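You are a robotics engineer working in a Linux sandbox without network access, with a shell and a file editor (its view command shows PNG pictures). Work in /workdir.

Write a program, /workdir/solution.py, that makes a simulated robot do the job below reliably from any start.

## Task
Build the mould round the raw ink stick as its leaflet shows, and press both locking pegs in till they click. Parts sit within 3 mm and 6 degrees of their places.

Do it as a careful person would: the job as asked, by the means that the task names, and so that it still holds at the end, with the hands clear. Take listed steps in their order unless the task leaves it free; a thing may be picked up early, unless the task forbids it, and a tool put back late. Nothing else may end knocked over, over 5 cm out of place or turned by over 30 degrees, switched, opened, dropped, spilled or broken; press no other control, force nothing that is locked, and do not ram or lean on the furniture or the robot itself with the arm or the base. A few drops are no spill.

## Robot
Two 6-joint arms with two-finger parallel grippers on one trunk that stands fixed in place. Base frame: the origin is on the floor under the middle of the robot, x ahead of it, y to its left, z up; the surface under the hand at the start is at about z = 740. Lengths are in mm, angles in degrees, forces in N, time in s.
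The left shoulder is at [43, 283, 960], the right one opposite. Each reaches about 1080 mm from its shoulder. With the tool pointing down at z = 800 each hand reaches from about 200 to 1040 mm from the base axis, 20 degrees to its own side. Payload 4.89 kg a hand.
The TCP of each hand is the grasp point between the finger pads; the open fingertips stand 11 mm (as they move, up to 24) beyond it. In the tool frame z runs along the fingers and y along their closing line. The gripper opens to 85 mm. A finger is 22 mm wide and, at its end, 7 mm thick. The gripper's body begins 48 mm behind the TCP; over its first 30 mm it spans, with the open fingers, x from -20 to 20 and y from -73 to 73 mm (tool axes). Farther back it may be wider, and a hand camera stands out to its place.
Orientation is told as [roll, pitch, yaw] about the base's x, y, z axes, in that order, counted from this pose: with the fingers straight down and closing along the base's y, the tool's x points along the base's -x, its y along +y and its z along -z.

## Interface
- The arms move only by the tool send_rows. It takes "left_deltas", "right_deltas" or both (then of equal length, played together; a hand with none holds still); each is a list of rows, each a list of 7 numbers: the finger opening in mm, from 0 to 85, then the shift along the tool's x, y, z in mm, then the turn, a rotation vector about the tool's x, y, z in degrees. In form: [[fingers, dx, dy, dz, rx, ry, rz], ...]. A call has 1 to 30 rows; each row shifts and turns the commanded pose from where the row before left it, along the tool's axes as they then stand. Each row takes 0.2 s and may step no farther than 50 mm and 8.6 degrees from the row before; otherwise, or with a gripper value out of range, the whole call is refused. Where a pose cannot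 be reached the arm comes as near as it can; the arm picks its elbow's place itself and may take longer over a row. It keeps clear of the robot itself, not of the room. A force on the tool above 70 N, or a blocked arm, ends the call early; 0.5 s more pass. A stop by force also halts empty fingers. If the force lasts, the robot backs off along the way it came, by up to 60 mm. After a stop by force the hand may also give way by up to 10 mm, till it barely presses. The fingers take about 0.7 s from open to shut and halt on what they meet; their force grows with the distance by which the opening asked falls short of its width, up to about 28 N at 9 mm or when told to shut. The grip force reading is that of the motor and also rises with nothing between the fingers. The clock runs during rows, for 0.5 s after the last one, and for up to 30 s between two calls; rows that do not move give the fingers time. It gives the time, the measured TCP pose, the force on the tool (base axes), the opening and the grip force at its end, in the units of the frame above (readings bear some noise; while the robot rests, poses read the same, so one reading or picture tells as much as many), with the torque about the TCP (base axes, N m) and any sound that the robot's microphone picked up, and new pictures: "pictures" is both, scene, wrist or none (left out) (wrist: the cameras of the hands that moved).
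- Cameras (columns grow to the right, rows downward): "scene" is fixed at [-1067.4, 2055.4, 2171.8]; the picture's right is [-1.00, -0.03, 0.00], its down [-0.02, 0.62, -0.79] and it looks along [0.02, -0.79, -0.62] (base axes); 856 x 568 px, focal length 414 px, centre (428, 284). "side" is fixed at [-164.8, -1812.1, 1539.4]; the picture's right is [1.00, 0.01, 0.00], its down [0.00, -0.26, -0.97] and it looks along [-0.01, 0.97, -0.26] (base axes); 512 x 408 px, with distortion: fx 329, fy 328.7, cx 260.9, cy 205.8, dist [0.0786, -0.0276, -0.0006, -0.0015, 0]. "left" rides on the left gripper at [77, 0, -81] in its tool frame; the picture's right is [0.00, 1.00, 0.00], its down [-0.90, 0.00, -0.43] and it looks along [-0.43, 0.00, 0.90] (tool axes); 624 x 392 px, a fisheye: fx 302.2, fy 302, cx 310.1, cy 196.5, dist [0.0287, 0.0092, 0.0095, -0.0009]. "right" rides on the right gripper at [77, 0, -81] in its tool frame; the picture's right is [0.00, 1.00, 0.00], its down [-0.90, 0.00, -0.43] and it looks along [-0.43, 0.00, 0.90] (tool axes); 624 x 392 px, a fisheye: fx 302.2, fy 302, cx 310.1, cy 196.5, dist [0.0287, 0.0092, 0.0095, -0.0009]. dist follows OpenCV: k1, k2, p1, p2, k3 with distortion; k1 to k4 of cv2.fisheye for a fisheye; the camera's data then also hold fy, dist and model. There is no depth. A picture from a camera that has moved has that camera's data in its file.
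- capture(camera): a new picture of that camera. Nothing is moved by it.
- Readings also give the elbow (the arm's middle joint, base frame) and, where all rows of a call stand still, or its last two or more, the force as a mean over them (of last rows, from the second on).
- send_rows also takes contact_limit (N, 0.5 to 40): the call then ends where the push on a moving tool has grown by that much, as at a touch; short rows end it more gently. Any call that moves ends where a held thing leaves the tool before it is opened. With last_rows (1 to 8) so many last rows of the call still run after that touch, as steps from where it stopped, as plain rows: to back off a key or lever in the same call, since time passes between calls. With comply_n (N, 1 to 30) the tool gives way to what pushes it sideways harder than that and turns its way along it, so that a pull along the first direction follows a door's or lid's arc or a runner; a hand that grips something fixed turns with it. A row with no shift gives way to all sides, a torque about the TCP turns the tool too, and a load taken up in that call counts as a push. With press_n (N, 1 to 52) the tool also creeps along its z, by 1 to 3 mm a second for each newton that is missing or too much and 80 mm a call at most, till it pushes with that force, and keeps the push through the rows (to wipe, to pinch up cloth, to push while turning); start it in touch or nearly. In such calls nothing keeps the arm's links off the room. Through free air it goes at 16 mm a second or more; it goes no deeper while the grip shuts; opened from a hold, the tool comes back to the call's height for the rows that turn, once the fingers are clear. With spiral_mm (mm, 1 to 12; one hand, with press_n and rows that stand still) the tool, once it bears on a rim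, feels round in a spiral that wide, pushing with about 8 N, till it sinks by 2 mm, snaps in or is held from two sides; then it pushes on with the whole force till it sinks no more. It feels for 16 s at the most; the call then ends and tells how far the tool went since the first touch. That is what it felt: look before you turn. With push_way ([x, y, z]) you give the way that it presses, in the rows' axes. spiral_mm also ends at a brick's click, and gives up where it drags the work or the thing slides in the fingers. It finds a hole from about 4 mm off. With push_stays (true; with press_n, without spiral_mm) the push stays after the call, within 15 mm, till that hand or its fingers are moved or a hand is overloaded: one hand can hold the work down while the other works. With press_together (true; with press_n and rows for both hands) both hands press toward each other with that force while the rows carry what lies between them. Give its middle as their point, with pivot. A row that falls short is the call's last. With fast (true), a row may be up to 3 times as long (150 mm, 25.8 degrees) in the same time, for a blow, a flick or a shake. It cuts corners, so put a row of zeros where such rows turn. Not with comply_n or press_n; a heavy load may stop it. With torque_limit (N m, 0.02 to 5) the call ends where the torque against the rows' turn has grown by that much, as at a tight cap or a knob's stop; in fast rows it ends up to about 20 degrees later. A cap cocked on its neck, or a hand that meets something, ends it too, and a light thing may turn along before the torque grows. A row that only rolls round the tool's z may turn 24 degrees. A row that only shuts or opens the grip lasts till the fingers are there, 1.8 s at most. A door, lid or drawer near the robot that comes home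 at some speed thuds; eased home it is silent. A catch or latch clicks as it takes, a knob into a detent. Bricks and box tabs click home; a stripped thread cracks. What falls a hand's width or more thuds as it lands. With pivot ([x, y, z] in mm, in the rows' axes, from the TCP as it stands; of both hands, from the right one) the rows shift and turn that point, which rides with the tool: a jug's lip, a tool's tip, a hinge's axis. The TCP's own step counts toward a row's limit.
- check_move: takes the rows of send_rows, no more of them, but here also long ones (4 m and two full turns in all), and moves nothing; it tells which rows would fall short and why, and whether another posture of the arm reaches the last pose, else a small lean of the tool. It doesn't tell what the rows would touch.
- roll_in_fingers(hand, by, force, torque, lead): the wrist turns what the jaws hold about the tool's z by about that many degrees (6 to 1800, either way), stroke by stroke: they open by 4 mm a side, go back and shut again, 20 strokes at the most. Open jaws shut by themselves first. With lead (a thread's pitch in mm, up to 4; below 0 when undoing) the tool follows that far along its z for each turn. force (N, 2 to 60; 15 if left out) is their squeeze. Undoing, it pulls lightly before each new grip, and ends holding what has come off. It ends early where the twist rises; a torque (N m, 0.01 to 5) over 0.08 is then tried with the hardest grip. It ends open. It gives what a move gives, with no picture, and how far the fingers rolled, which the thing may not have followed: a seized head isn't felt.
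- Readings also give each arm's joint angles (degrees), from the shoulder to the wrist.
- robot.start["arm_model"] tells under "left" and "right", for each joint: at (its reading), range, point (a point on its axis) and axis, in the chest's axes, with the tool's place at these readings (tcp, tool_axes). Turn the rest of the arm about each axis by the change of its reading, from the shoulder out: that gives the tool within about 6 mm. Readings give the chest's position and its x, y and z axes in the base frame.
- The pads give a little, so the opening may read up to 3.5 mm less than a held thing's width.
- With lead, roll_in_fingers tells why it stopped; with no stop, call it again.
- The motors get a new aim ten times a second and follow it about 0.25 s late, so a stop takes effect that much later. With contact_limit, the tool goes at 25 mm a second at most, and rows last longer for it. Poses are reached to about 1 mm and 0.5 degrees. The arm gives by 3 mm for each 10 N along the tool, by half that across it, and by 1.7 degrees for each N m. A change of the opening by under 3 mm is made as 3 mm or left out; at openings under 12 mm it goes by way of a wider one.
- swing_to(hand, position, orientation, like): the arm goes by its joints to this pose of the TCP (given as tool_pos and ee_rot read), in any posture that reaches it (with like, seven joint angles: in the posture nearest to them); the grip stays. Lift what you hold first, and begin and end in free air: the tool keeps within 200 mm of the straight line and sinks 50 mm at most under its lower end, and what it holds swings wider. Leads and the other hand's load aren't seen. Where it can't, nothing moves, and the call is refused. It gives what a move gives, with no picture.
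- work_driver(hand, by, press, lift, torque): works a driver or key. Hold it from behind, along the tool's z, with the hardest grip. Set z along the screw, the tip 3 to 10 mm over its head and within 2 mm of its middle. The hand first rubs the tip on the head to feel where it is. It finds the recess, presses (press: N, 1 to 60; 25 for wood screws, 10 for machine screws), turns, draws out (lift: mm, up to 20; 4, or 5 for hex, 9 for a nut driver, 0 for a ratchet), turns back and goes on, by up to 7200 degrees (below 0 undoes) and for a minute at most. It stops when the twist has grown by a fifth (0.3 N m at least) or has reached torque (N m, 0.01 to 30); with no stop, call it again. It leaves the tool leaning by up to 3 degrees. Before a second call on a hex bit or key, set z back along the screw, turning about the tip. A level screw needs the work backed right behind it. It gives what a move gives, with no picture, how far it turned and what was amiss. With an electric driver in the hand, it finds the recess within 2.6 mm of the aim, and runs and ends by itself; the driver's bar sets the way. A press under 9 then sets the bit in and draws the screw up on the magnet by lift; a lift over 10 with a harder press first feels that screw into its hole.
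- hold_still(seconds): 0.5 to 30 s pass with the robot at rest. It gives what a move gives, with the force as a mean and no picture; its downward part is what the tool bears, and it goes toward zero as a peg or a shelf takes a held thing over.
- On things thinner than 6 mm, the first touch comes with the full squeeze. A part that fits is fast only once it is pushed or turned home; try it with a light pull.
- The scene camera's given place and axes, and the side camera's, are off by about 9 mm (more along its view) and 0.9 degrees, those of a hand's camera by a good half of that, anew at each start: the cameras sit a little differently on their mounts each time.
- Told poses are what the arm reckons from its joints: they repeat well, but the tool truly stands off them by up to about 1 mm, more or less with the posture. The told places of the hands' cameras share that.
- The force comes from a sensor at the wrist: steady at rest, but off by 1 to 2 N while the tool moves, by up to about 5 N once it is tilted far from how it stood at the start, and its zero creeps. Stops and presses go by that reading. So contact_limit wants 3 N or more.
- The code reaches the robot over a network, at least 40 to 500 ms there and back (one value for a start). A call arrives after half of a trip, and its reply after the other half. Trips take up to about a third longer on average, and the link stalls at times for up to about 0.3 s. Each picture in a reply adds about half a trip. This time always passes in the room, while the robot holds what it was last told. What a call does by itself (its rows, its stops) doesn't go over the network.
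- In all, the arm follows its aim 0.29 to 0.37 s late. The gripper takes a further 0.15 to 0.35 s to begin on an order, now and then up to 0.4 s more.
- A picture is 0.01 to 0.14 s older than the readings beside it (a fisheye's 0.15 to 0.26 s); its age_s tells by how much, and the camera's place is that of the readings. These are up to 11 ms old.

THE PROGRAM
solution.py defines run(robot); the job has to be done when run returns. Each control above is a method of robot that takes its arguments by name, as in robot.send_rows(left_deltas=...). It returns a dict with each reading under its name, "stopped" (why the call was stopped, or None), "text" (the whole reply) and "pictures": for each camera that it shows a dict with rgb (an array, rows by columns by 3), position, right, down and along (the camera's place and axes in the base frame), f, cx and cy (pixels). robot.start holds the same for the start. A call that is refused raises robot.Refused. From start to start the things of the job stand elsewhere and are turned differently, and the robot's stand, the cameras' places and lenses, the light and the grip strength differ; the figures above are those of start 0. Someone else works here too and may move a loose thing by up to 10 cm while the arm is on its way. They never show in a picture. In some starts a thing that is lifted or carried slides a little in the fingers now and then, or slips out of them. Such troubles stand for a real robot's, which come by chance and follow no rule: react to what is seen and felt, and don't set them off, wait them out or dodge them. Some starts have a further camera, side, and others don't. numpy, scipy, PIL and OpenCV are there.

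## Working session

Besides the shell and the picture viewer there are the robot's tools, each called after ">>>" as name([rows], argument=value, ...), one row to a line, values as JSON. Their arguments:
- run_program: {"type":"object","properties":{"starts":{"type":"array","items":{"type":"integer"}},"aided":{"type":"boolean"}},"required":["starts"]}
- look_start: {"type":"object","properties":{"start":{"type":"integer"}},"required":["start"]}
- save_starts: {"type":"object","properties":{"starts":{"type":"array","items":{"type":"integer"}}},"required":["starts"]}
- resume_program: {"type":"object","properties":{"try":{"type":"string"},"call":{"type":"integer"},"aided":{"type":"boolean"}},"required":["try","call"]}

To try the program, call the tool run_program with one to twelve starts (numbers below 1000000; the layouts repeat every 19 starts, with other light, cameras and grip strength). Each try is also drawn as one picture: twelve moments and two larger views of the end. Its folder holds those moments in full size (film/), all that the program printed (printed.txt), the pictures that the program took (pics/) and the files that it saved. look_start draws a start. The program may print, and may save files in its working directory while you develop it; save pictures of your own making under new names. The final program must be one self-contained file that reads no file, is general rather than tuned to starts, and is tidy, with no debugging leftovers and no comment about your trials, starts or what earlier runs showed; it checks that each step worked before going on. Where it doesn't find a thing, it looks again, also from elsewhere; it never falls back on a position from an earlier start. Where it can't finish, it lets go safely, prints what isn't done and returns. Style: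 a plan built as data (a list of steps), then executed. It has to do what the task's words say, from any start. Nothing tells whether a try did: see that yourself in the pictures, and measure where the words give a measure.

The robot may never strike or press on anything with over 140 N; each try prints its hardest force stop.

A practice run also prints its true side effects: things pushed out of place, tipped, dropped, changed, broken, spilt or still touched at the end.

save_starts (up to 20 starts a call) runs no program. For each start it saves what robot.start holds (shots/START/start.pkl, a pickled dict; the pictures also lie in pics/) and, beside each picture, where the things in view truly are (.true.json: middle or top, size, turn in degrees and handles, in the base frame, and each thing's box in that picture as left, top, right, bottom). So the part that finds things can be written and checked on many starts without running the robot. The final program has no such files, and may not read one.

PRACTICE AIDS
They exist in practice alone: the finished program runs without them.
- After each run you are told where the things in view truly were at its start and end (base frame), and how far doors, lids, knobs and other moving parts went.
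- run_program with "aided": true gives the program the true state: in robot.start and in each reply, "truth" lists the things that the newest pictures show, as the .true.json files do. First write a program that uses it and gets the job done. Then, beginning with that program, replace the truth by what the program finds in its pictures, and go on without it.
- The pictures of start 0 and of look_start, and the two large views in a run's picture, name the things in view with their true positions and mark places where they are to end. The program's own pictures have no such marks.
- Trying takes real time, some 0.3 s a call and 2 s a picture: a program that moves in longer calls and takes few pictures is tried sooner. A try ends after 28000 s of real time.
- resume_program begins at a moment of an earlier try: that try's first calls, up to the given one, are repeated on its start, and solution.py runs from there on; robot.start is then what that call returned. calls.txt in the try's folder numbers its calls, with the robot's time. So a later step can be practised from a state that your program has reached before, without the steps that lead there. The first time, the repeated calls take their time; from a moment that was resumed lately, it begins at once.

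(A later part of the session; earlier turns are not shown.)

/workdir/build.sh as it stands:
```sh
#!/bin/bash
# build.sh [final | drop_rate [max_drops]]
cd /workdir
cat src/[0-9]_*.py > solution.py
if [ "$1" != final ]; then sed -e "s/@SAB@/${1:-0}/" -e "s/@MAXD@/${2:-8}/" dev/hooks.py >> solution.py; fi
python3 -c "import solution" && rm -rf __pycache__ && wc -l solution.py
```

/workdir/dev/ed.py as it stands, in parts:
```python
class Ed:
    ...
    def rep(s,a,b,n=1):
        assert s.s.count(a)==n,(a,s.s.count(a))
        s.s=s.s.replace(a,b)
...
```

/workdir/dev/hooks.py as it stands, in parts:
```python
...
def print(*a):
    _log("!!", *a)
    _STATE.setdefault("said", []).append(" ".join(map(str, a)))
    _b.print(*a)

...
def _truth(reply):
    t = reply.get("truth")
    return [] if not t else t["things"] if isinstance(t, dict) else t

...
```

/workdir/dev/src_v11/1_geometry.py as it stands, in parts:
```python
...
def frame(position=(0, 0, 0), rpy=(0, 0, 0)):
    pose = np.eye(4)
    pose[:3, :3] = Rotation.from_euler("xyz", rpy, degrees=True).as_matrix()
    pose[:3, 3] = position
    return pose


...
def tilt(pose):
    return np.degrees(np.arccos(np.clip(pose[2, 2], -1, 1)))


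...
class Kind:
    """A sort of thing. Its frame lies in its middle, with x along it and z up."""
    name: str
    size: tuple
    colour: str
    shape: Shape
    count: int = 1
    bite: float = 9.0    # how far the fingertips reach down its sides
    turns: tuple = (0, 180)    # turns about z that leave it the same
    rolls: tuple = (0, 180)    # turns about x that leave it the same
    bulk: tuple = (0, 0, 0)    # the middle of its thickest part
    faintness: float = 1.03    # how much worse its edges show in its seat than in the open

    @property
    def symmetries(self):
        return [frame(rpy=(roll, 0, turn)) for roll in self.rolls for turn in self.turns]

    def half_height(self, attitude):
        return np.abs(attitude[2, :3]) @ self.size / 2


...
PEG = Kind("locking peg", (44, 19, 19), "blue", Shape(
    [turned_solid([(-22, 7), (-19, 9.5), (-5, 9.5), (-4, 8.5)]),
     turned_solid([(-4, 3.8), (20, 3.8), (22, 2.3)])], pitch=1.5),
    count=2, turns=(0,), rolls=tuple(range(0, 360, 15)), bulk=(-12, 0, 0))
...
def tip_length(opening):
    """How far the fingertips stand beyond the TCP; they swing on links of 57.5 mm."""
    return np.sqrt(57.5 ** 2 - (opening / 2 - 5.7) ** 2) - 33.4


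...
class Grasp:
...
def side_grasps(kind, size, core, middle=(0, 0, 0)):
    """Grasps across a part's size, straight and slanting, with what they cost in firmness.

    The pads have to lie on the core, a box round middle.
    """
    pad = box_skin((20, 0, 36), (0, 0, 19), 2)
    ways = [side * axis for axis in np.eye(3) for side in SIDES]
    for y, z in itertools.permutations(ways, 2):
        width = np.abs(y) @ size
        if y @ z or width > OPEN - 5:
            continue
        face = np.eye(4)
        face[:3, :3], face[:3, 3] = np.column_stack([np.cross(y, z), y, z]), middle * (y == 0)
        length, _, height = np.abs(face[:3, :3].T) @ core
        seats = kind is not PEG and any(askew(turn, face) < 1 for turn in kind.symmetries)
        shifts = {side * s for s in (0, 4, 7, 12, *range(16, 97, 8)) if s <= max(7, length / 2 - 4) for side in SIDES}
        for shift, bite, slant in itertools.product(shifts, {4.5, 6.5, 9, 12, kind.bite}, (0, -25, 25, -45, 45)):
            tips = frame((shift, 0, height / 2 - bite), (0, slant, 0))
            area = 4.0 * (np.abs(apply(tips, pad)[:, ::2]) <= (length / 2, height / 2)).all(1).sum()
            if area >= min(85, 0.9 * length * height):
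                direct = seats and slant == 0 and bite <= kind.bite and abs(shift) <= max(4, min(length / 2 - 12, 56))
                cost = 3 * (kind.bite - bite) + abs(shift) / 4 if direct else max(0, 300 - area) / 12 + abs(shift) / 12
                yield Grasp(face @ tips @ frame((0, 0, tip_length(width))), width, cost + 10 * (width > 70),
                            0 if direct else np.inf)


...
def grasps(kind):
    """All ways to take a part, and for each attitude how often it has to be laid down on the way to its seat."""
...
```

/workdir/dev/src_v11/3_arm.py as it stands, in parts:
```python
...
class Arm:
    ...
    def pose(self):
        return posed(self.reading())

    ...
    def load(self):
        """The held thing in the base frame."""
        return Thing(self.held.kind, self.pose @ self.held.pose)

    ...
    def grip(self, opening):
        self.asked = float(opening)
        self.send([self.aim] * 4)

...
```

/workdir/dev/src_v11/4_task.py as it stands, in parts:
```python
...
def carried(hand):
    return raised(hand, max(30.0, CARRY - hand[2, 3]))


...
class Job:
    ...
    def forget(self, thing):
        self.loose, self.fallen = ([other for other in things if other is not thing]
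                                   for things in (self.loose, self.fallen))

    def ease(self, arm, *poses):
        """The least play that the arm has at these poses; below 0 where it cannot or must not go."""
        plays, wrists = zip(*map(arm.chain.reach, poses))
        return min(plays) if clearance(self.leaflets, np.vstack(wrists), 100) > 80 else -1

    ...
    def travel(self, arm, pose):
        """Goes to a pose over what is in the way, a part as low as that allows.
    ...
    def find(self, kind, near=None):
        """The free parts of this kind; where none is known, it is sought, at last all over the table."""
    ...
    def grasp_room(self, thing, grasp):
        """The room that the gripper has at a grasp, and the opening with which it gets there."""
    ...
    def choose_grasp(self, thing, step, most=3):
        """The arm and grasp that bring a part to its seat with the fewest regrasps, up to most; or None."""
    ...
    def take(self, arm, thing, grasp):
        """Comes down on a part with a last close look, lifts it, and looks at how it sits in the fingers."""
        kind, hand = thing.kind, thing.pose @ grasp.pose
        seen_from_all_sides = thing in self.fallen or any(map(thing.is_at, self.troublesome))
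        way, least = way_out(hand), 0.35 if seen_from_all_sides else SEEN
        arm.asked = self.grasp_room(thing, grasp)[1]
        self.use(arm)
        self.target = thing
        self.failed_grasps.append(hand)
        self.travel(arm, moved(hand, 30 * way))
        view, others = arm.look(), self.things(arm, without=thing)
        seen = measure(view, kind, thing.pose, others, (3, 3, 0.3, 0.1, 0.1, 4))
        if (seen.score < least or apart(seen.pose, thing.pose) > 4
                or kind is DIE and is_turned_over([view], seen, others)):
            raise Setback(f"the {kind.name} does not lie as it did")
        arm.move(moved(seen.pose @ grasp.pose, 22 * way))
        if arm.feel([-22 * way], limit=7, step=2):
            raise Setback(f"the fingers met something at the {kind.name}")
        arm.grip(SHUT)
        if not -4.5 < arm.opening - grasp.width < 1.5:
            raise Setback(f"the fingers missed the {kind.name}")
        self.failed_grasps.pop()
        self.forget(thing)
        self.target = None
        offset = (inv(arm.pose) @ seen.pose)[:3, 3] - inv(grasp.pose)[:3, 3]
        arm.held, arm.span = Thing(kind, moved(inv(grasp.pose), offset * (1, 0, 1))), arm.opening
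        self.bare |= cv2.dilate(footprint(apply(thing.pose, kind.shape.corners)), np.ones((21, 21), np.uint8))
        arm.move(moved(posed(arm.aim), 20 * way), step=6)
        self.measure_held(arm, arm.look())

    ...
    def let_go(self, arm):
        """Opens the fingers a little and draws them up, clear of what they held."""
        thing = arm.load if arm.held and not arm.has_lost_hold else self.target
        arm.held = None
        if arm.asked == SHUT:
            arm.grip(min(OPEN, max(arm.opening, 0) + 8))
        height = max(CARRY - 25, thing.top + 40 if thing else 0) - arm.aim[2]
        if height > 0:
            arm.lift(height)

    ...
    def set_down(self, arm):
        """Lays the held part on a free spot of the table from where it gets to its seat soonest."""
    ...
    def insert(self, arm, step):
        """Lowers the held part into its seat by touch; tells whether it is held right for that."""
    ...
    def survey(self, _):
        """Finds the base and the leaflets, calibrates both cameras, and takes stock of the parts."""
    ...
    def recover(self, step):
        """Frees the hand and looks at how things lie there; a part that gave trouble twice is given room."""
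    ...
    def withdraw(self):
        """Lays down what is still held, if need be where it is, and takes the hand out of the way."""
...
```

>>> resume_program(try="055_start91005", call=248, aided=true)

```text
start 91005: the program ran to its end; ended at 734 s after 7 calls; force stops 0; side effects: none; picture: runs/057_start91005/film.png
truly, at the start (base frame, mm): carved die middle [566.0, 314.0, 746.0], turned 49.0 degrees; end block middle [681.0, 257.0, 754.0], turned 15.0 degrees; side cheek middle [572.0, -2.0, 754.0], turned -87.0 degrees; end block middle [755.0, 219.0, 754.0], turned 140.0 degrees; side cheek middle [766.0, -38.0, 754.0], turned -92.0 degrees; raw ink stick middle [738.0, 329.0, 746.0], turned -110.0 degrees; red pressing block middle [506.0, 56.0, 749.0], turned 133.0 degrees; mould yoke middle [552.0, 150.0, 746.0], turned 13.0 degrees; blue locking peg middle [633.0, -223.0, 750.0], turned 166.0 degrees; blue locking peg middle [619.0, 37.0, 749.0], turned 108.0 degrees; peg holder middle [567.0, -148.0, 756.0], turned -90.0 degrees; brass brush cap middle [620.0, 535.0, 761.0], turned -90.0 degrees; cork stopper middle [697.0, 537.0, 751.0], turned -90.0 degrees; pocket brush middle [539.0, 585.0, 752.0], turned 0.0 degrees; brush rest middle [540.0, 600.0, 746.0], turned -90.0 degrees; white mixing dish middle [620.0, 612.0, 749.0], turned -90.0 degrees
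truly, at the end (base frame, mm): carved die middle [697.0, 50.0, 766.0], turned 90.0 degrees; end block middle [697.0, 103.0, 774.0], turned 180.0 degrees; side cheek middle [676.0, 50.0, 774.0], turned -90.0 degrees; end block middle [697.0, -3.0, 774.0], turned -90.0 degrees; side cheek middle [718.0, 50.0, 774.0], turned -90.0 degrees; raw ink stick middle [697.0, 50.0, 778.0], turned -89.0 degrees; red pressing block middle [697.0, 50.0, 793.0], turned 90.0 degrees; mould yoke middle [697.0, 50.0, 809.0], turned -90.0 degrees; blue locking peg middle [697.0, -33.0, 811.0], turned -154.0 degrees; blue locking peg middle [585.0, -36.0, 750.0], turned 66.0 degrees; peg holder middle [567.0, -148.0, 756.0], turned -90.0 degrees; mould leaflet middle [894.0, -3.0, 873.0], turned -91.0 degrees; pocket brush middle [539.0, 585.0, 752.0], turned 0.0 degrees; brush rest middle [540.0, 600.0, 746.0], turned -90.0 degrees; brass brush cap middle [620.0, 535.0, 761.0], turned -90.0 degrees; white mixing dish middle [620.0, 612.0, 749.0], turned -90.0 degrees
shut 0 rise 40 open 7.4 F 32.1
call 1 stopped in row 6 (right hand): the held thing left the tool; the commanded pose is now the measured one at [607.9, 49.3, 811.7] [0.0, 0.1, -46.9] open 0.0
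peg [585.0, -36.0, 750.0] went 88
```

>>> resume_program(try="055_start91005", call=248, aided=true)

```text
start 91005: the program ran to its end; ended at 748 s after 10 calls; force stops 0; side effects: mould peg is still touched; picture: runs/058_start91005/film.png
truly, at the start (base frame, mm): carved die middle [566.0, 314.0, 746.0], turned 49.0 degrees; end block middle [681.0, 257.0, 754.0], turned 15.0 degrees; side cheek middle [572.0, -2.0, 754.0], turned -87.0 degrees; end block middle [755.0, 219.0, 754.0], turned 140.0 degrees; side cheek middle [766.0, -38.0, 754.0], turned -92.0 degrees; raw ink stick middle [738.0, 329.0, 746.0], turned -110.0 degrees; red pressing block middle [506.0, 56.0, 749.0], turned 133.0 degrees; mould yoke middle [552.0, 150.0, 746.0], turned 13.0 degrees; blue locking peg middle [633.0, -223.0, 750.0], turned 166.0 degrees; blue locking peg middle [619.0, 37.0, 749.0], turned 108.0 degrees; peg holder middle [567.0, -148.0, 756.0], turned -90.0 degrees; brass brush cap middle [620.0, 535.0, 761.0], turned -90.0 degrees; cork stopper middle [697.0, 537.0, 751.0], turned -90.0 degrees; pocket brush middle [539.0, 585.0, 752.0], turned 0.0 degrees; brush rest middle [540.0, 600.0, 746.0], turned -90.0 degrees; white mixing dish middle [620.0, 612.0, 749.0], turned -90.0 degrees
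truly, at the end (base frame, mm): end block middle [697.0, 103.0, 774.0], turned 180.0 degrees; side cheek middle [676.0, 50.0, 774.0], turned -90.0 degrees; side cheek middle [718.0, 50.0, 774.0], turned -90.0 degrees; red pressing block middle [697.0, 50.0, 793.0], turned 90.0 degrees; mould yoke middle [697.0, 50.0, 809.0], turned -90.0 degrees; blue locking peg middle [697.0, -33.0, 811.0], turned -154.0 degrees; blue locking peg middle [613.0, 40.0, 789.0], turned 42.0 degrees; peg holder middle [567.0, -148.0, 756.0], turned -90.0 degrees; mould leaflet middle [894.0, -3.0, 873.0], turned -91.0 degrees; pocket brush middle [539.0, 585.0, 752.0], turned 0.0 degrees; brush rest middle [540.0, 600.0, 746.0], turned -90.0 degrees; brass brush cap middle [620.0, 535.0, 761.0], turned -90.0 degrees; white mixing dish middle [620.0, 612.0, 749.0], turned -90.0 degrees; cork stopper middle [697.0, 537.0, 751.0], turned -90.0 degrees; teal water pot middle [697.0, 615.0, 761.0], turned -90.0 degrees
shut 0 rise 40 open 7.4 F 32.1
call 3 None at [608.9, 54.7, 811.7] [0.0, 0.0, -71.1] open 7.4
peg [613.0, 40.0, 789.0] went 15
```

```bash
cd /workdir && sed -e 's/@SHUT@/5/' -e 's/@RISE@/40/' dev/probe_slip.py > solution.py
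```

```text
(no output)
```

>>> resume_program(try="055_start91005", call=248, aided=true)

```text
start 91005: the program ran to its end; ended at 748 s after 10 calls; force stops 0; side effects: mould peg is still touched; picture: runs/059_start91005/film.png
truly, at the start (base frame, mm): carved die middle [566.0, 314.0, 746.0], turned 49.0 degrees; end block middle [681.0, 257.0, 754.0], turned 15.0 degrees; side cheek middle [572.0, -2.0, 754.0], turned -87.0 degrees; end block middle [755.0, 219.0, 754.0], turned 140.0 degrees; side cheek middle [766.0, -38.0, 754.0], turned -92.0 degrees; raw ink stick middle [738.0, 329.0, 746.0], turned -110.0 degrees; red pressing block middle [506.0, 56.0, 749.0], turned 133.0 degrees; mould yoke middle [552.0, 150.0, 746.0], turned 13.0 degrees; blue locking peg middle [633.0, -223.0, 750.0], turned 166.0 degrees; blue locking peg middle [619.0, 37.0, 749.0], turned 108.0 degrees; peg holder middle [567.0, -148.0, 756.0], turned -90.0 degrees; brass brush cap middle [620.0, 535.0, 761.0], turned -90.0 degrees; cork stopper middle [697.0, 537.0, 751.0], turned -90.0 degrees; pocket brush middle [539.0, 585.0, 752.0], turned 0.0 degrees; brush rest middle [540.0, 600.0, 746.0], turned -90.0 degrees; white mixing dish middle [620.0, 612.0, 749.0], turned -90.0 degrees
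truly, at the end (base frame, mm): end block middle [697.0, 103.0, 774.0], turned 180.0 degrees; side cheek middle [676.0, 50.0, 774.0], turned -90.0 degrees; side cheek middle [718.0, 50.0, 774.0], turned -90.0 degrees; red pressing block middle [697.0, 50.0, 793.0], turned 90.0 degrees; mould yoke middle [697.0, 50.0, 809.0], turned -90.0 degrees; blue locking peg middle [697.0, -33.0, 811.0], turned -154.0 degrees; blue locking peg middle [615.0, 40.0, 789.0], turned 37.0 degrees; peg holder middle [567.0, -148.0, 756.0], turned -90.0 degrees; mould leaflet middle [894.0, -3.0, 873.0], turned -91.0 degrees; pocket brush middle [539.0, 585.0, 752.0], turned 0.0 degrees; brush rest middle [540.0, 600.0, 746.0], turned -90.0 degrees; brass brush cap middle [620.0, 535.0, 761.0], turned -90.0 degrees; white mixing dish middle [620.0, 612.0, 749.0], turned -90.0 degrees; cork stopper middle [697.0, 537.0, 751.0], turned -90.0 degrees; teal water pot middle [697.0, 615.0, 761.0], turned -90.0 degrees
shut 5 rise 40 open 7.4 F 25.3
call 3 None at [610.3, 55.3, 811.7] [-0.1, 0.0, -71.4] open 7.4
peg [615.0, 40.0, 789.0] went 16
```

>>> resume_program(try="055_start91005", call=248, aided=true)

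```text
start 91005: the program ran to its end; ended at 732 s after 6 calls; force stops 0; side effects: none; picture: runs/060_start91005/film.png
truly, at the start (base frame, mm): carved die middle [566.0, 314.0, 746.0], turned 49.0 degrees; end block middle [681.0, 257.0, 754.0], turned 15.0 degrees; side cheek middle [572.0, -2.0, 754.0], turned -87.0 degrees; end block middle [755.0, 219.0, 754.0], turned 140.0 degrees; side cheek middle [766.0, -38.0, 754.0], turned -92.0 degrees; raw ink stick middle [738.0, 329.0, 746.0], turned -110.0 degrees; red pressing block middle [506.0, 56.0, 749.0], turned 133.0 degrees; mould yoke middle [552.0, 150.0, 746.0], turned 13.0 degrees; blue locking peg middle [633.0, -223.0, 750.0], turned 166.0 degrees; blue locking peg middle [619.0, 37.0, 749.0], turned 108.0 degrees; peg holder middle [567.0, -148.0, 756.0], turned -90.0 degrees; brass brush cap middle [620.0, 535.0, 761.0], turned -90.0 degrees; cork stopper middle [697.0, 537.0, 751.0], turned -90.0 degrees; pocket brush middle [539.0, 585.0, 752.0], turned 0.0 degrees; brush rest middle [540.0, 600.0, 746.0], turned -90.0 degrees; white mixing dish middle [620.0, 612.0, 749.0], turned -90.0 degrees
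truly, at the end (base frame, mm): end block middle [697.0, 103.0, 774.0], turned 180.0 degrees; side cheek middle [676.0, 50.0, 774.0], turned -90.0 degrees; side cheek middle [718.0, 50.0, 774.0], turned -90.0 degrees; red pressing block middle [697.0, 50.0, 793.0], turned 90.0 degrees; mould yoke middle [697.0, 50.0, 809.0], turned -90.0 degrees; blue locking peg middle [619.0, 43.0, 750.0], turned 19.0 degrees; peg holder middle [567.0, -148.0, 756.0], turned -90.0 degrees; mould leaflet middle [894.0, -3.0, 873.0], turned -91.0 degrees; pocket brush middle [539.0, 585.0, 752.0], turned 0.0 degrees; brush rest middle [540.0, 600.0, 746.0], turned -90.0 degrees; brass brush cap middle [620.0, 535.0, 761.0], turned -90.0 degrees; white mixing dish middle [620.0, 612.0, 749.0], turned -90.0 degrees; cork stopper middle [697.0, 537.0, 751.0], turned -90.0 degrees; teal water pot middle [697.0, 615.0, 761.0], turned -90.0 degrees
shut 5 rise 40 open 7.4 F 25.3
call 0 stopped in row 5 (right hand): the held thing left the tool; the commanded pose is now the measured one at [614.6, 52.7, 791.4] [-0.1, 0.1, -71.3] open 4.3
peg [619.0, 43.0, 750.0] went 11
```

```bash
cd /workdir && cat > dev/probe_pegs.py <<'E'


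Arm.has_lost_hold = property(lambda self: self.held is not None and self.opening < self.span - 2)
def run(robot):
    global SHUT
    job = Job(robot); job.survey(None)
    step = next(s for s in PLAN if s.kind is PEG); dice = _random.Random(1); tally = {}
    def pegs():
        out = {}
        for cam in (job.arm.side, "scene"):
            out.update({tuple(x["centre"]): 1 for x in _truth(robot.capture(camera=cam)) if "locking" in x["name"]})
        return list(out)
    for n in range(64):
        width, gentle = (19, 7.6)[n % 2], n // 2 % 2
        SHUT = 0.0
        try:
            things = job.find(PEG, near=job.arm.base @ frame((0, 160, 0)))
            choice = None
            for thing in things:
                ways = [(g.cost - job.ease(arm, thing.pose @ g.pose) / 10 - 3 * (arm is job.arm), arm, g) for g in grasps(PEG)[0] if g.width == width and tilt(thing.pose @ g.pose) < 12
                        and job.grasp_room(thing, g)[0] is not None for arm in job.arms if job.ease(arm, thing.pose @ g.pose, carried(thing.pose @ g.pose)) > EASY]
                if ways:
                    choice = min(ways, key=lambda w: w[0]); break
            if not choice:
                thing = things[0]; got = job.choose_grasp(thing, step)
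                if not got:
                    job.forget(thing); continue
                choice = (0, *got)
            _, arm, grasp = choice
            key = (grasp.width, gentle); tally.setdefault(key, [0, []])[0] += 1
            SHUT = grasp.width - 3 if gentle else 0.0
            job.take(arm, thing, grasp)
            job.travel(arm, frame((arm.aim[0] + dice.uniform(-10, 30), arm.aim[1] + dice.uniform(-40, 40), arm.aim[2] + 20), (arm.aim[3], arm.aim[4], dice.uniform(-60, 60))))
            job.set_down(arm)
        except Impasse:
            break
        except Setback as e:
            if "slipped" in str(e):
                at = job.arm.load.pose[:3, 3]; robot.hold_still(seconds=2)
                others = [t.pose[:3, 3] for t in job.loose + job.fallen if t.kind is PEG]
                ps = [p for p in pegs() if all(norm(p - o) > 8 for o in others)]
                p = min(ps, key=lambda p: norm((p - at)[:2]), default=None)
                tally[key][1].append((round(at[2] - 750), None if p is None else round(norm((p - at)[:2])) * (1 if p[2] > 700 else -1)))
            try:
                job.recover(step)
            except Setback:
                pass
    SHUT = 0.0
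    job.withdraw()
    for key in sorted(tally):
        _b.print("width,gentle", key, "picks", tally[key][0], "slips (height, went)", tally[key][1])
E
./build.sh 0 && cat dev/probe_pegs.py >> solution.py
```

```text
1911 solution.py
```

>>> run_program(starts=[91005,610], aided=true)

```text
start 91005: the program ran to its end; ended at 706 s after 231 calls; force stops 0; side effects: none; picture: runs/061_start91005/film.png
truly, at the start (base frame, mm): carved die middle [566.0, 314.0, 746.0], turned 49.0 degrees; end block middle [681.0, 257.0, 754.0], turned 15.0 degrees; side cheek middle [572.0, -2.0, 754.0], turned -87.0 degrees; end block middle [755.0, 219.0, 754.0], turned 140.0 degrees; side cheek middle [766.0, -38.0, 754.0], turned -92.0 degrees; raw ink stick middle [738.0, 329.0, 746.0], turned -110.0 degrees; red pressing block middle [506.0, 56.0, 749.0], turned 133.0 degrees; mould yoke middle [552.0, 150.0, 746.0], turned 13.0 degrees; blue locking peg middle [633.0, -223.0, 750.0], turned 166.0 degrees; blue locking peg middle [619.0, 37.0, 749.0], turned 108.0 degrees; peg holder middle [567.0, -148.0, 756.0], turned -90.0 degrees; brass brush cap middle [620.0, 535.0, 761.0], turned -90.0 degrees; cork stopper middle [697.0, 537.0, 751.0], turned -90.0 degrees; pocket brush middle [539.0, 585.0, 752.0], turned 0.0 degrees; brush rest middle [540.0, 600.0, 746.0], turned -90.0 degrees; white mixing dish middle [620.0, 612.0, 749.0], turned -90.0 degrees
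truly, at the end (base frame, mm): carved die middle [566.0, 314.0, 746.0], turned 49.0 degrees; end block middle [681.0, 257.0, 754.0], turned 15.0 degrees; side cheek middle [572.0, -2.0, 754.0], turned -87.0 degrees; end block middle [755.0, 219.0, 754.0], turned 140.0 degrees; side cheek middle [766.0, -38.0, 754.0], turned -92.0 degrees; raw ink stick middle [738.0, 329.0, 746.0], turned -110.0 degrees; red pressing block middle [506.0, 56.0, 749.0], turned 133.0 degrees; mould yoke middle [552.0, 150.0, 746.0], turned 13.0 degrees; blue locking peg middle [633.0, -223.0, 750.0], turned 166.0 degrees; blue locking peg middle [600.0, 63.0, 750.0], turned -90.0 degrees; pocket brush middle [539.0, 585.0, 752.0], turned 0.0 degrees; brush rest middle [540.0, 600.0, 746.0], turned -90.0 degrees; blue-bound cane middle [525.0, -655.0, 755.0], turned -179.0 degrees; brass brush cap middle [620.0, 535.0, 761.0], turned -90.0 degrees; white-bound cane middle [571.0, -655.0, 755.0], turned -179.0 degrees; cane rest middle [592.0, -655.0, 746.0], turned -90.0 degrees
width,gentle (np.float64(7.6), 0) picks 3 slips (height, went) []
width,gentle (np.float64(7.6), 1) picks 3 slips (height, went) [(48, 8)]
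width,gentle (np.float64(19.0), 0) picks 4 slips (height, went) []
width,gentle (np.float64(19.0), 1) picks 3 slips (height, went) []

start 610: the program ran to its end; ended at 400 s after 127 calls; force stops 0; side effects: none; picture: runs/061_start610/film.png
truly, at the start (base frame, mm): carved die middle [597.0, 198.0, 746.0], turned -158.0 degrees; end block middle [716.0, 195.0, 754.0], turned -169.0 degrees; side cheek middle [749.0, -159.0, 754.0], turned 93.0 degrees; end block middle [644.0, 349.0, 754.0], turned 43.0 degrees; side cheek middle [657.0, -256.0, 754.0], turned 49.0 degrees; raw ink stick middle [516.0, 287.0, 746.0], turned 48.0 degrees; red pressing block middle [784.0, 370.0, 749.0], turned 12.0 degrees; mould yoke middle [554.0, 70.0, 746.0], turned -157.0 degrees; blue locking peg middle [638.0, 290.0, 749.0], turned -173.0 degrees; blue locking peg middle [678.0, -117.0, 749.0], turned -63.0 degrees; peg holder middle [567.0, -148.0, 756.0], turned -90.0 degrees; brass brush cap middle [620.0, 535.0, 761.0], turned -90.0 degrees; cork stopper middle [697.0, 537.0, 751.0], turned -90.0 degrees; pocket brush middle [539.0, 585.0, 752.0], turned 0.0 degrees; brush rest middle [540.0, 600.0, 746.0], turned -90.0 degrees; white mixing dish middle [620.0, 612.0, 749.0], turned -90.0 degrees
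truly, at the end (base frame, mm): carved die middle [597.0, 198.0, 746.0], turned -158.0 degrees; end block middle [716.0, 195.0, 754.0], turned -169.0 degrees; side cheek middle [749.0, -159.0, 754.0], turned 93.0 degrees; end block middle [644.0, 349.0, 754.0], turned 43.0 degrees; side cheek middle [657.0, -256.0, 754.0], turned 49.0 degrees; raw ink stick middle [516.0, 287.0, 746.0], turned 48.0 degrees; red pressing block middle [784.0, 370.0, 749.0], turned 12.0 degrees; mould yoke middle [554.0, 70.0, 746.0], turned -157.0 degrees; blue locking peg middle [638.0, 290.0, 749.0], turned -173.0 degrees; blue locking peg middle [577.0, 15.0, 762.0], turned -119.0 degrees; blue-bound cane middle [525.0, -655.0, 755.0], turned -179.0 degrees; white-bound cane middle [571.0, -655.0, 755.0], turned -179.0 degrees; cane rest middle [592.0, -655.0, 746.0], turned -90.0 degrees; red-bound cane middle [617.0, -655.0, 755.0], turned -179.0 degrees; black-bound cane middle [663.0, -655.0, 755.0], turned -179.0 degrees
width,gentle (np.float64(7.6), 0) picks 1 slips (height, went) []
width,gentle (np.float64(7.6), 1) picks 1 slips (height, went) [(40, 10)]
width,gentle (np.float64(19.0), 0) picks 2 slips (height, went) []
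width,gentle (np.float64(19.0), 1) picks 1 slips (height, went) [(34, 2)]
```

```bash
cd /workdir && tail -25 runs/061_start91005/log.txt | cut -c1-220; echo; tail -22 runs/061_start610/log.txt | cut -c1-220
```

```text
  measure take_stock side cheek:0.98@[572.3, -3.0, 754.0, 0.0, -0.0, 93.4] from [572.9, -1.2, 754.0, 0.0, -0.0, 93.3]
  measure take_stock peg holder:1.00@[567.9, -148.5, 756.0, 0.0, -0.0, 90.1] from [567.9, -147.5, 756.0, 0.0, -0.0, 89.7]
  measure take_stock carved die:0.98@[565.1, 314.7, 746.0, 0.0, -0.0, 49.5] from [567.1, 316.0, 746.0, 0.0, 0.0, 49.7]
  measure take_stock pressing block:0.91@[505.5, 55.8, 748.9, 0.0, 0.0, 133.2] from [506.6, 57.5, 749.0, -0.0, 0.0, 132.9]
  measure take_stock locking peg:0.82@[634.4, -223.6, 749.5, -0.0, -0.0, 75.7] from [634.0, -222.0, 749.5, 0.0, 0.0, 76.1]
  measure take_stock end block:0.89@[680.7, 258.0, 753.9, 0.0, -0.0, 14.2] from [681.9, 259.1, 754.0, 0.0, -0.0, 13.1]
  measure take_stock yoke:0.76@[552.1, 149.7, 746.0, -0.0, -0.0, 13.1] from [553.1, 150.9, 746.0, 0.0, -0.0, 12.9]
  stock ['peg holder:1.00@[568.0, -149.0, 90.0]', 'ink stick:1.00@[738.0, 331.0, 70.0]', 'side cheek:0.99@[572.0, -3.0, 93.0]', 'carved die:0.98@[565.0, 315.0, 49.0]', 'side cheek:0.94@[767.0, -37.0, 88.0]', 'end block:0
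  located locking peg:0.90@[623.2, 58.7, 762.7, -36.7, -89.8, -51.7] in [view53, view54, view55, view56, view57] (2s) TRUE [((623.0, 59.0, 762.0), -42.0, 180), ((633.0, -223.0, 750.0), 166.0, 90)]
> note [locking peg:0.90@[623.2, 58.7, 762.7, -36.7, -89.8, -51.7]]
> review [[view53, view54, view55, view56, view57]]
> take [left, locking peg:0.90@[623.2, 58.7, 762.7, -6.7, -89.8, -51.7], grasp(w19.0 minf c13 [7.0, 0.0, 0.0, 90.0, -0.0, 90.0])]
  view58 t=676.6 left [623.5, 58.3, 800.0, 0.3, 0.1, 31.5] open 27.7
  measure take locking peg:0.87@[623.4, 58.8, 762.8, -12.4, -89.8, -46.6] from [623.2, 58.7, 762.7, -6.7, -89.8, -51.7]
  send t=682.6 {'contact_limit': 7} -> None [] at [623.5, 59.1, 770.1, 0.3, 0.1, 31.0] aimz 769.7 F [-0.1, 0.1, 0.3] open 27.7
  grip 0.0 -> 18.7 force 31.8
  view59 t=687.3 left [623.3, 59.0, 789.5, 0.3, 0.1, 31.0] open 18.7
  TRUE in hand blue locking peg [-0.2  0.1 -7.5] -43.0 180
  hyp ['0.91 [-0.3, -0.1, -7.2, -82.2, -90.0, -7.8]', '0.72 [-0.3, -0.1, -7.1, -89.9, -89.9, -0.1]', '0.61 [-0.8, -0.0, -6.5, -126.7, -90.0, 36.7]', '0.59 [1.2, -0.1, -8.7, -89.3, -87.6, -0.7]']
  held locking peg:1.00@[-0.3, -0.1, -7.2, -82.2, -90.0, -7.8]
  taken locking peg:1.00@[-0.3, -0.1, -7.2, -82.2, -90.0, -7.8]
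> set_down [left]
> set_down [left]
  send t=694.3 {'contact_limit': 5} -> stopped in row 10 (left hand): the force on the tool changed by as muc [] at [646.8, 62.9, 789.7, 0.2, -0.0, 17.0] aimz 789.7 F [-0.2, 0.1, 1.4] open 18.7
  grip 26.7 -> 26.5 force 0.2

  measure take_stock peg holder:1.00@[567.7, -148.3, 756.0, 0.0, 0.0, 90.1] from [567.9, -148.6, 756.0, -0.0, 0.0, 90.0]
  measure take_stock end block:0.95@[645.1, 349.1, 753.9, 0.0, -0.0, 45.3] from [645.2, 349.6, 754.0, 0.0, -0.0, 45.5]
  measure take_stock carved die:0.89@[597.4, 197.3, 746.1, 0.0, -0.0, 21.6] from [597.5, 197.4, 746.1, 0.0, -0.0, 21.6]
  measure take_stock locking peg:0.89@[639.0, 290.0, 749.4, -0.0, -0.0, -148.5] from [639.7, 290.8, 749.5, -0.0, -0.0, -147.1]
  stock ['peg holder:1.00@[568.0, -148.0, 90.0]', 'ink stick:1.00@[517.0, 287.0, 48.0]', 'side cheek:0.99@[657.0, -257.0, 49.0]', 'pressing block:0.99@[783.0, 369.0, 12.0]', 'side cheek:0.97@[750.0, -161.0, 93.0]', 'end 
  located locking peg:0.92@[585.5, -12.5, 762.7, -165.6, -89.6, 66.2] in [view36, view37, view38, view39, view40] (2s) TRUE [((585.0, -12.0, 762.0), 134.0, 180), ((638.0, 290.0, 749.0), -173.0, 90)]
> note [locking peg:0.92@[585.5, -12.5, 762.7, -165.6, -89.6, 66.2]]
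> review [[view36, view37, view38, view39, view40]]
> take [left, locking peg:0.92@[585.5, -12.5, 762.7, -0.6, -89.6, 66.2], grasp(w19.0 minf c13 [7.0, 0.0, 0.0, 0.0, -90.0, 0.0])]
  view41 t=365.9 left [585.7, -12.4, 799.1, -0.0, -0.4, -114.5] open 28.1
  measure take locking peg:0.94@[585.4, -12.4, 762.8, -0.7, -89.6, 65.7] from [585.5, -12.5, 762.7, -0.6, -89.6, 66.2]
  send t=371.9 {'contact_limit': 7} -> None [] at [585.8, -12.6, 769.9, 0.0, -0.4, -115.0] aimz 769.9 F [-0.4, -0.6, 0.2] open 28.1
  grip 0.0 -> 18.9 force 21.8
  view42 t=376.6 left [586.0, -12.3, 789.4, 0.0, -0.4, -115.0] open 18.9
  TRUE in hand blue locking peg [ 1.  -0.6 -7.4] 135.0 180
  hyp ['1.00 [0.4, 0.2, -7.0, 126.9, -90.0, 53.1]', '0.81 [0.3, 0.3, -6.6, 143.0, -89.9, 37.0]', '0.66 [-0.2, 0.3, -6.0, 115.5, -89.9, 64.5]', '0.64 [3.3, 0.2, -10.0, 179.2, -85.8, 0.8]']
  held locking peg:1.00@[0.4, 0.2, -7.0, 126.9, -90.0, 53.1]
  taken locking peg:1.00@[0.4, 0.2, -7.0, 126.9, -90.0, 53.1]
> set_down [left]
> set_down [left]
  send t=387.5 {'contact_limit': 5} -> stopped in row 16 (left hand): the force on the tool changed by as muc [] at [577.1, 14.5, 769.5, -0.1, -0.5, -8.2] aimz 769.5 F [-0.1, 0.1, 1.8] open 18.9
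  grip 26.9 -> 26.7 force 0.1
```

```bash
cd /workdir && sed -i 's/if g.width == width and tilt/if g.width == width and g.moves <= 1 and tilt/; s/job.travel(arm, frame((arm.aim\[0\] + dice/grasp.moves <= 1 and tilt(arm.pose) < 12 and job.travel(arm, frame((arm.aim[0] + dice/; s/^        except Impasse:$/        except Impasse as e:\n            _b.print(n, e)/' dev/probe_pegs.py && ./build.sh 0 && cat dev/probe_pegs.py >> solution.py && python3 -c "import solution"; rm -rf __pycache__
```

```text
1911 solution.py
```

>>> run_program(starts=[91005,610], aided=true)

```text
start 91005: the program ran to its end; ended at 2994 s after 1024 calls; force stops 0; side effects: none; picture: runs/062_start91005/film.png
truly, at the start (base frame, mm): carved die middle [566.0, 314.0, 746.0], turned 49.0 degrees; end block middle [681.0, 257.0, 754.0], turned 15.0 degrees; side cheek middle [572.0, -2.0, 754.0], turned -87.0 degrees; end block middle [755.0, 219.0, 754.0], turned 140.0 degrees; side cheek middle [766.0, -38.0, 754.0], turned -92.0 degrees; raw ink stick middle [738.0, 329.0, 746.0], turned -110.0 degrees; red pressing block middle [506.0, 56.0, 749.0], turned 133.0 degrees; mould yoke middle [552.0, 150.0, 746.0], turned 13.0 degrees; blue locking peg middle [633.0, -223.0, 750.0], turned 166.0 degrees; blue locking peg middle [619.0, 37.0, 749.0], turned 108.0 degrees; peg holder middle [567.0, -148.0, 756.0], turned -90.0 degrees; brass brush cap middle [620.0, 535.0, 761.0], turned -90.0 degrees; cork stopper middle [697.0, 537.0, 751.0], turned -90.0 degrees; pocket brush middle [539.0, 585.0, 752.0], turned 0.0 degrees; brush rest middle [540.0, 600.0, 746.0], turned -90.0 degrees; white mixing dish middle [620.0, 612.0, 749.0], turned -90.0 degrees
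truly, at the end (base frame, mm): carved die middle [566.0, 314.0, 746.0], turned 49.0 degrees; end block middle [681.0, 257.0, 754.0], turned 15.0 degrees; side cheek middle [572.0, -2.0, 754.0], turned -87.0 degrees; end block middle [755.0, 219.0, 754.0], turned 140.0 degrees; side cheek middle [766.0, -38.0, 754.0], turned -92.0 degrees; raw ink stick middle [738.0, 329.0, 746.0], turned -110.0 degrees; red pressing block middle [506.0, 56.0, 749.0], turned 133.0 degrees; mould yoke middle [552.0, 150.0, 746.0], turned 13.0 degrees; blue locking peg middle [671.0, -153.0, 762.0], turned -163.0 degrees; blue locking peg middle [510.0, -31.0, 749.0], turned 150.0 degrees; pocket brush middle [539.0, 585.0, 752.0], turned 0.0 degrees; brush rest middle [540.0, 600.0, 746.0], turned -90.0 degrees; blue-bound cane middle [525.0, -655.0, 755.0], turned -179.0 degrees; white-bound cane middle [571.0, -655.0, 755.0], turned -179.0 degrees; brass brush cap middle [620.0, 535.0, 761.0], turned -90.0 degrees; cane rest middle [592.0, -655.0, 746.0], turned -90.0 degrees
width,gentle (np.float64(7.6), 0) picks 17 slips (height, went) [(39, 41), (41, 61)]
width,gentle (np.float64(7.6), 1) picks 16 slips (height, went) [(19, 16), (40, 5)]
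width,gentle (np.float64(19.0), 0) picks 15 slips (height, went) []
width,gentle (np.float64(19.0), 1) picks 16 slips (height, went) []

start 610: the program ran to its end; ended at 2800 s after 950 calls; force stops 0; side effects: none; picture: runs/062_start610/film.png
truly, at the start (base frame, mm): carved die middle [597.0, 198.0, 746.0], turned -158.0 degrees; end block middle [716.0, 195.0, 754.0], turned -169.0 degrees; side cheek middle [749.0, -159.0, 754.0], turned 93.0 degrees; end block middle [644.0, 349.0, 754.0], turned 43.0 degrees; side cheek middle [657.0, -256.0, 754.0], turned 49.0 degrees; raw ink stick middle [516.0, 287.0, 746.0], turned 48.0 degrees; red pressing block middle [784.0, 370.0, 749.0], turned 12.0 degrees; mould yoke middle [554.0, 70.0, 746.0], turned -157.0 degrees; blue locking peg middle [638.0, 290.0, 749.0], turned -173.0 degrees; blue locking peg middle [678.0, -117.0, 749.0], turned -63.0 degrees; peg holder middle [567.0, -148.0, 756.0], turned -90.0 degrees; brass brush cap middle [620.0, 535.0, 761.0], turned -90.0 degrees; cork stopper middle [697.0, 537.0, 751.0], turned -90.0 degrees; pocket brush middle [539.0, 585.0, 752.0], turned 0.0 degrees; brush rest middle [540.0, 600.0, 746.0], turned -90.0 degrees; white mixing dish middle [620.0, 612.0, 749.0], turned -90.0 degrees
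truly, at the end (base frame, mm): carved die middle [597.0, 198.0, 746.0], turned -158.0 degrees; end block middle [716.0, 195.0, 754.0], turned -169.0 degrees; side cheek middle [749.0, -159.0, 754.0], turned 93.0 degrees; end block middle [644.0, 349.0, 754.0], turned 43.0 degrees; side cheek middle [657.0, -256.0, 754.0], turned 49.0 degrees; raw ink stick middle [516.0, 287.0, 746.0], turned 48.0 degrees; red pressing block middle [784.0, 370.0, 749.0], turned 12.0 degrees; mould yoke middle [554.0, 70.0, 746.0], turned -157.0 degrees; blue locking peg middle [509.0, 120.0, 749.0], turned -90.0 degrees; blue locking peg middle [582.0, -21.0, 762.0], turned 143.0 degrees; blue-bound cane middle [525.0, -655.0, 755.0], turned -179.0 degrees; brass brush cap middle [620.0, 535.0, 761.0], turned -90.0 degrees; white-bound cane middle [571.0, -655.0, 755.0], turned -179.0 degrees; cane rest middle [592.0, -655.0, 746.0], turned -90.0 degrees; red-bound cane middle [617.0, -655.0, 755.0], turned -179.0 degrees; black-bound cane middle [663.0, -655.0, 755.0], turned -179.0 degrees
width,gentle (np.float64(7.6), 0) picks 16 slips (height, went) []
width,gentle (np.float64(7.6), 1) picks 16 slips (height, went) [(39, 9)]
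width,gentle (np.float64(19.0), 0) picks 16 slips (height, went) []
width,gentle (np.float64(19.0), 1) picks 16 slips (height, went) []
```

```bash
cd /workdir && python3 - <<'E'
import sys; sys.path.insert(0,'dev')
from ed import Ed
with Ed('src/1_geometry.py') as rep:
    rep("""                yield Grasp(face @ tips @ frame((0, 0, tip_length(width))), width, cost + 10 * (width > 70),
                            0 if direct else np.inf)
""","""                yield Grasp(face @ tips @ frame((0, 0, tip_length(width))), width,
                            cost + 10 * (width > 70) + 15 * (width < 10), 0 if direct else np.inf)
""")
with Ed('src/3_arm.py') as rep:
    rep("""    @property
    def has_lost_hold(self):
        return self.held is not None and self.opening < self.span - 4
""","""    def holds(self, width):
        \"\"\"Whether a thing of about this width keeps the fingers from the opening asked.\"\"\"
        return self.opening > max(width - 4.5, (width + self.asked) / 2)

    @property
    def has_lost_hold(self):
        return self.held is not None and not self.holds(self.span)
""")
with Ed('src/4_task.py') as rep:
    rep("""        arm.grip(SHUT)
        if not -4.5 < arm.opening - grasp.width < 1.5:
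""","""        # Jaws that snap shut would flick away a peg that slides out of an awkward grasp.
        arm.grip(grasp.width - 3 if kind is PEG and grasp.moves else SHUT)
        if not arm.holds(grasp.width) or arm.opening > grasp.width + 1.5:
""")
    rep("""        if arm.asked == SHUT:
            arm.grip(""","""        if arm.asked == SHUT or arm.asked < arm.opening - 1:
            arm.grip(""")
E
./build.sh 0; grep -n "SHUT" src/*.py | cut -c1-140
```

```text
1916 solution.py
src/1_geometry.py:263:OPEN, SHUT = 85.0, 0.0
src/4_task.py:419:        arm.grip(grasp.width - 3 if kind is PEG and grasp.moves else SHUT)
src/4_task.py:445:                hand = frame(top, (0, pitch, yaw)) @ frame((aside, 0, tip_length(SHUT)))
src/4_task.py:446:                skin = apply(hand, gripper_skin(SHUT))
src/4_task.py:455:        arm.asked, self.target = SHUT, thing
src/4_task.py:476:        if arm.asked == SHUT or arm.asked < arm.opening - 1:
src/4_task.py:604:        top = np.add(step.seat, (0, 0, PEG.size[0] / 2 + tip_length(SHUT)))
src/4_task.py:609:        arm.asked = SHUT
```

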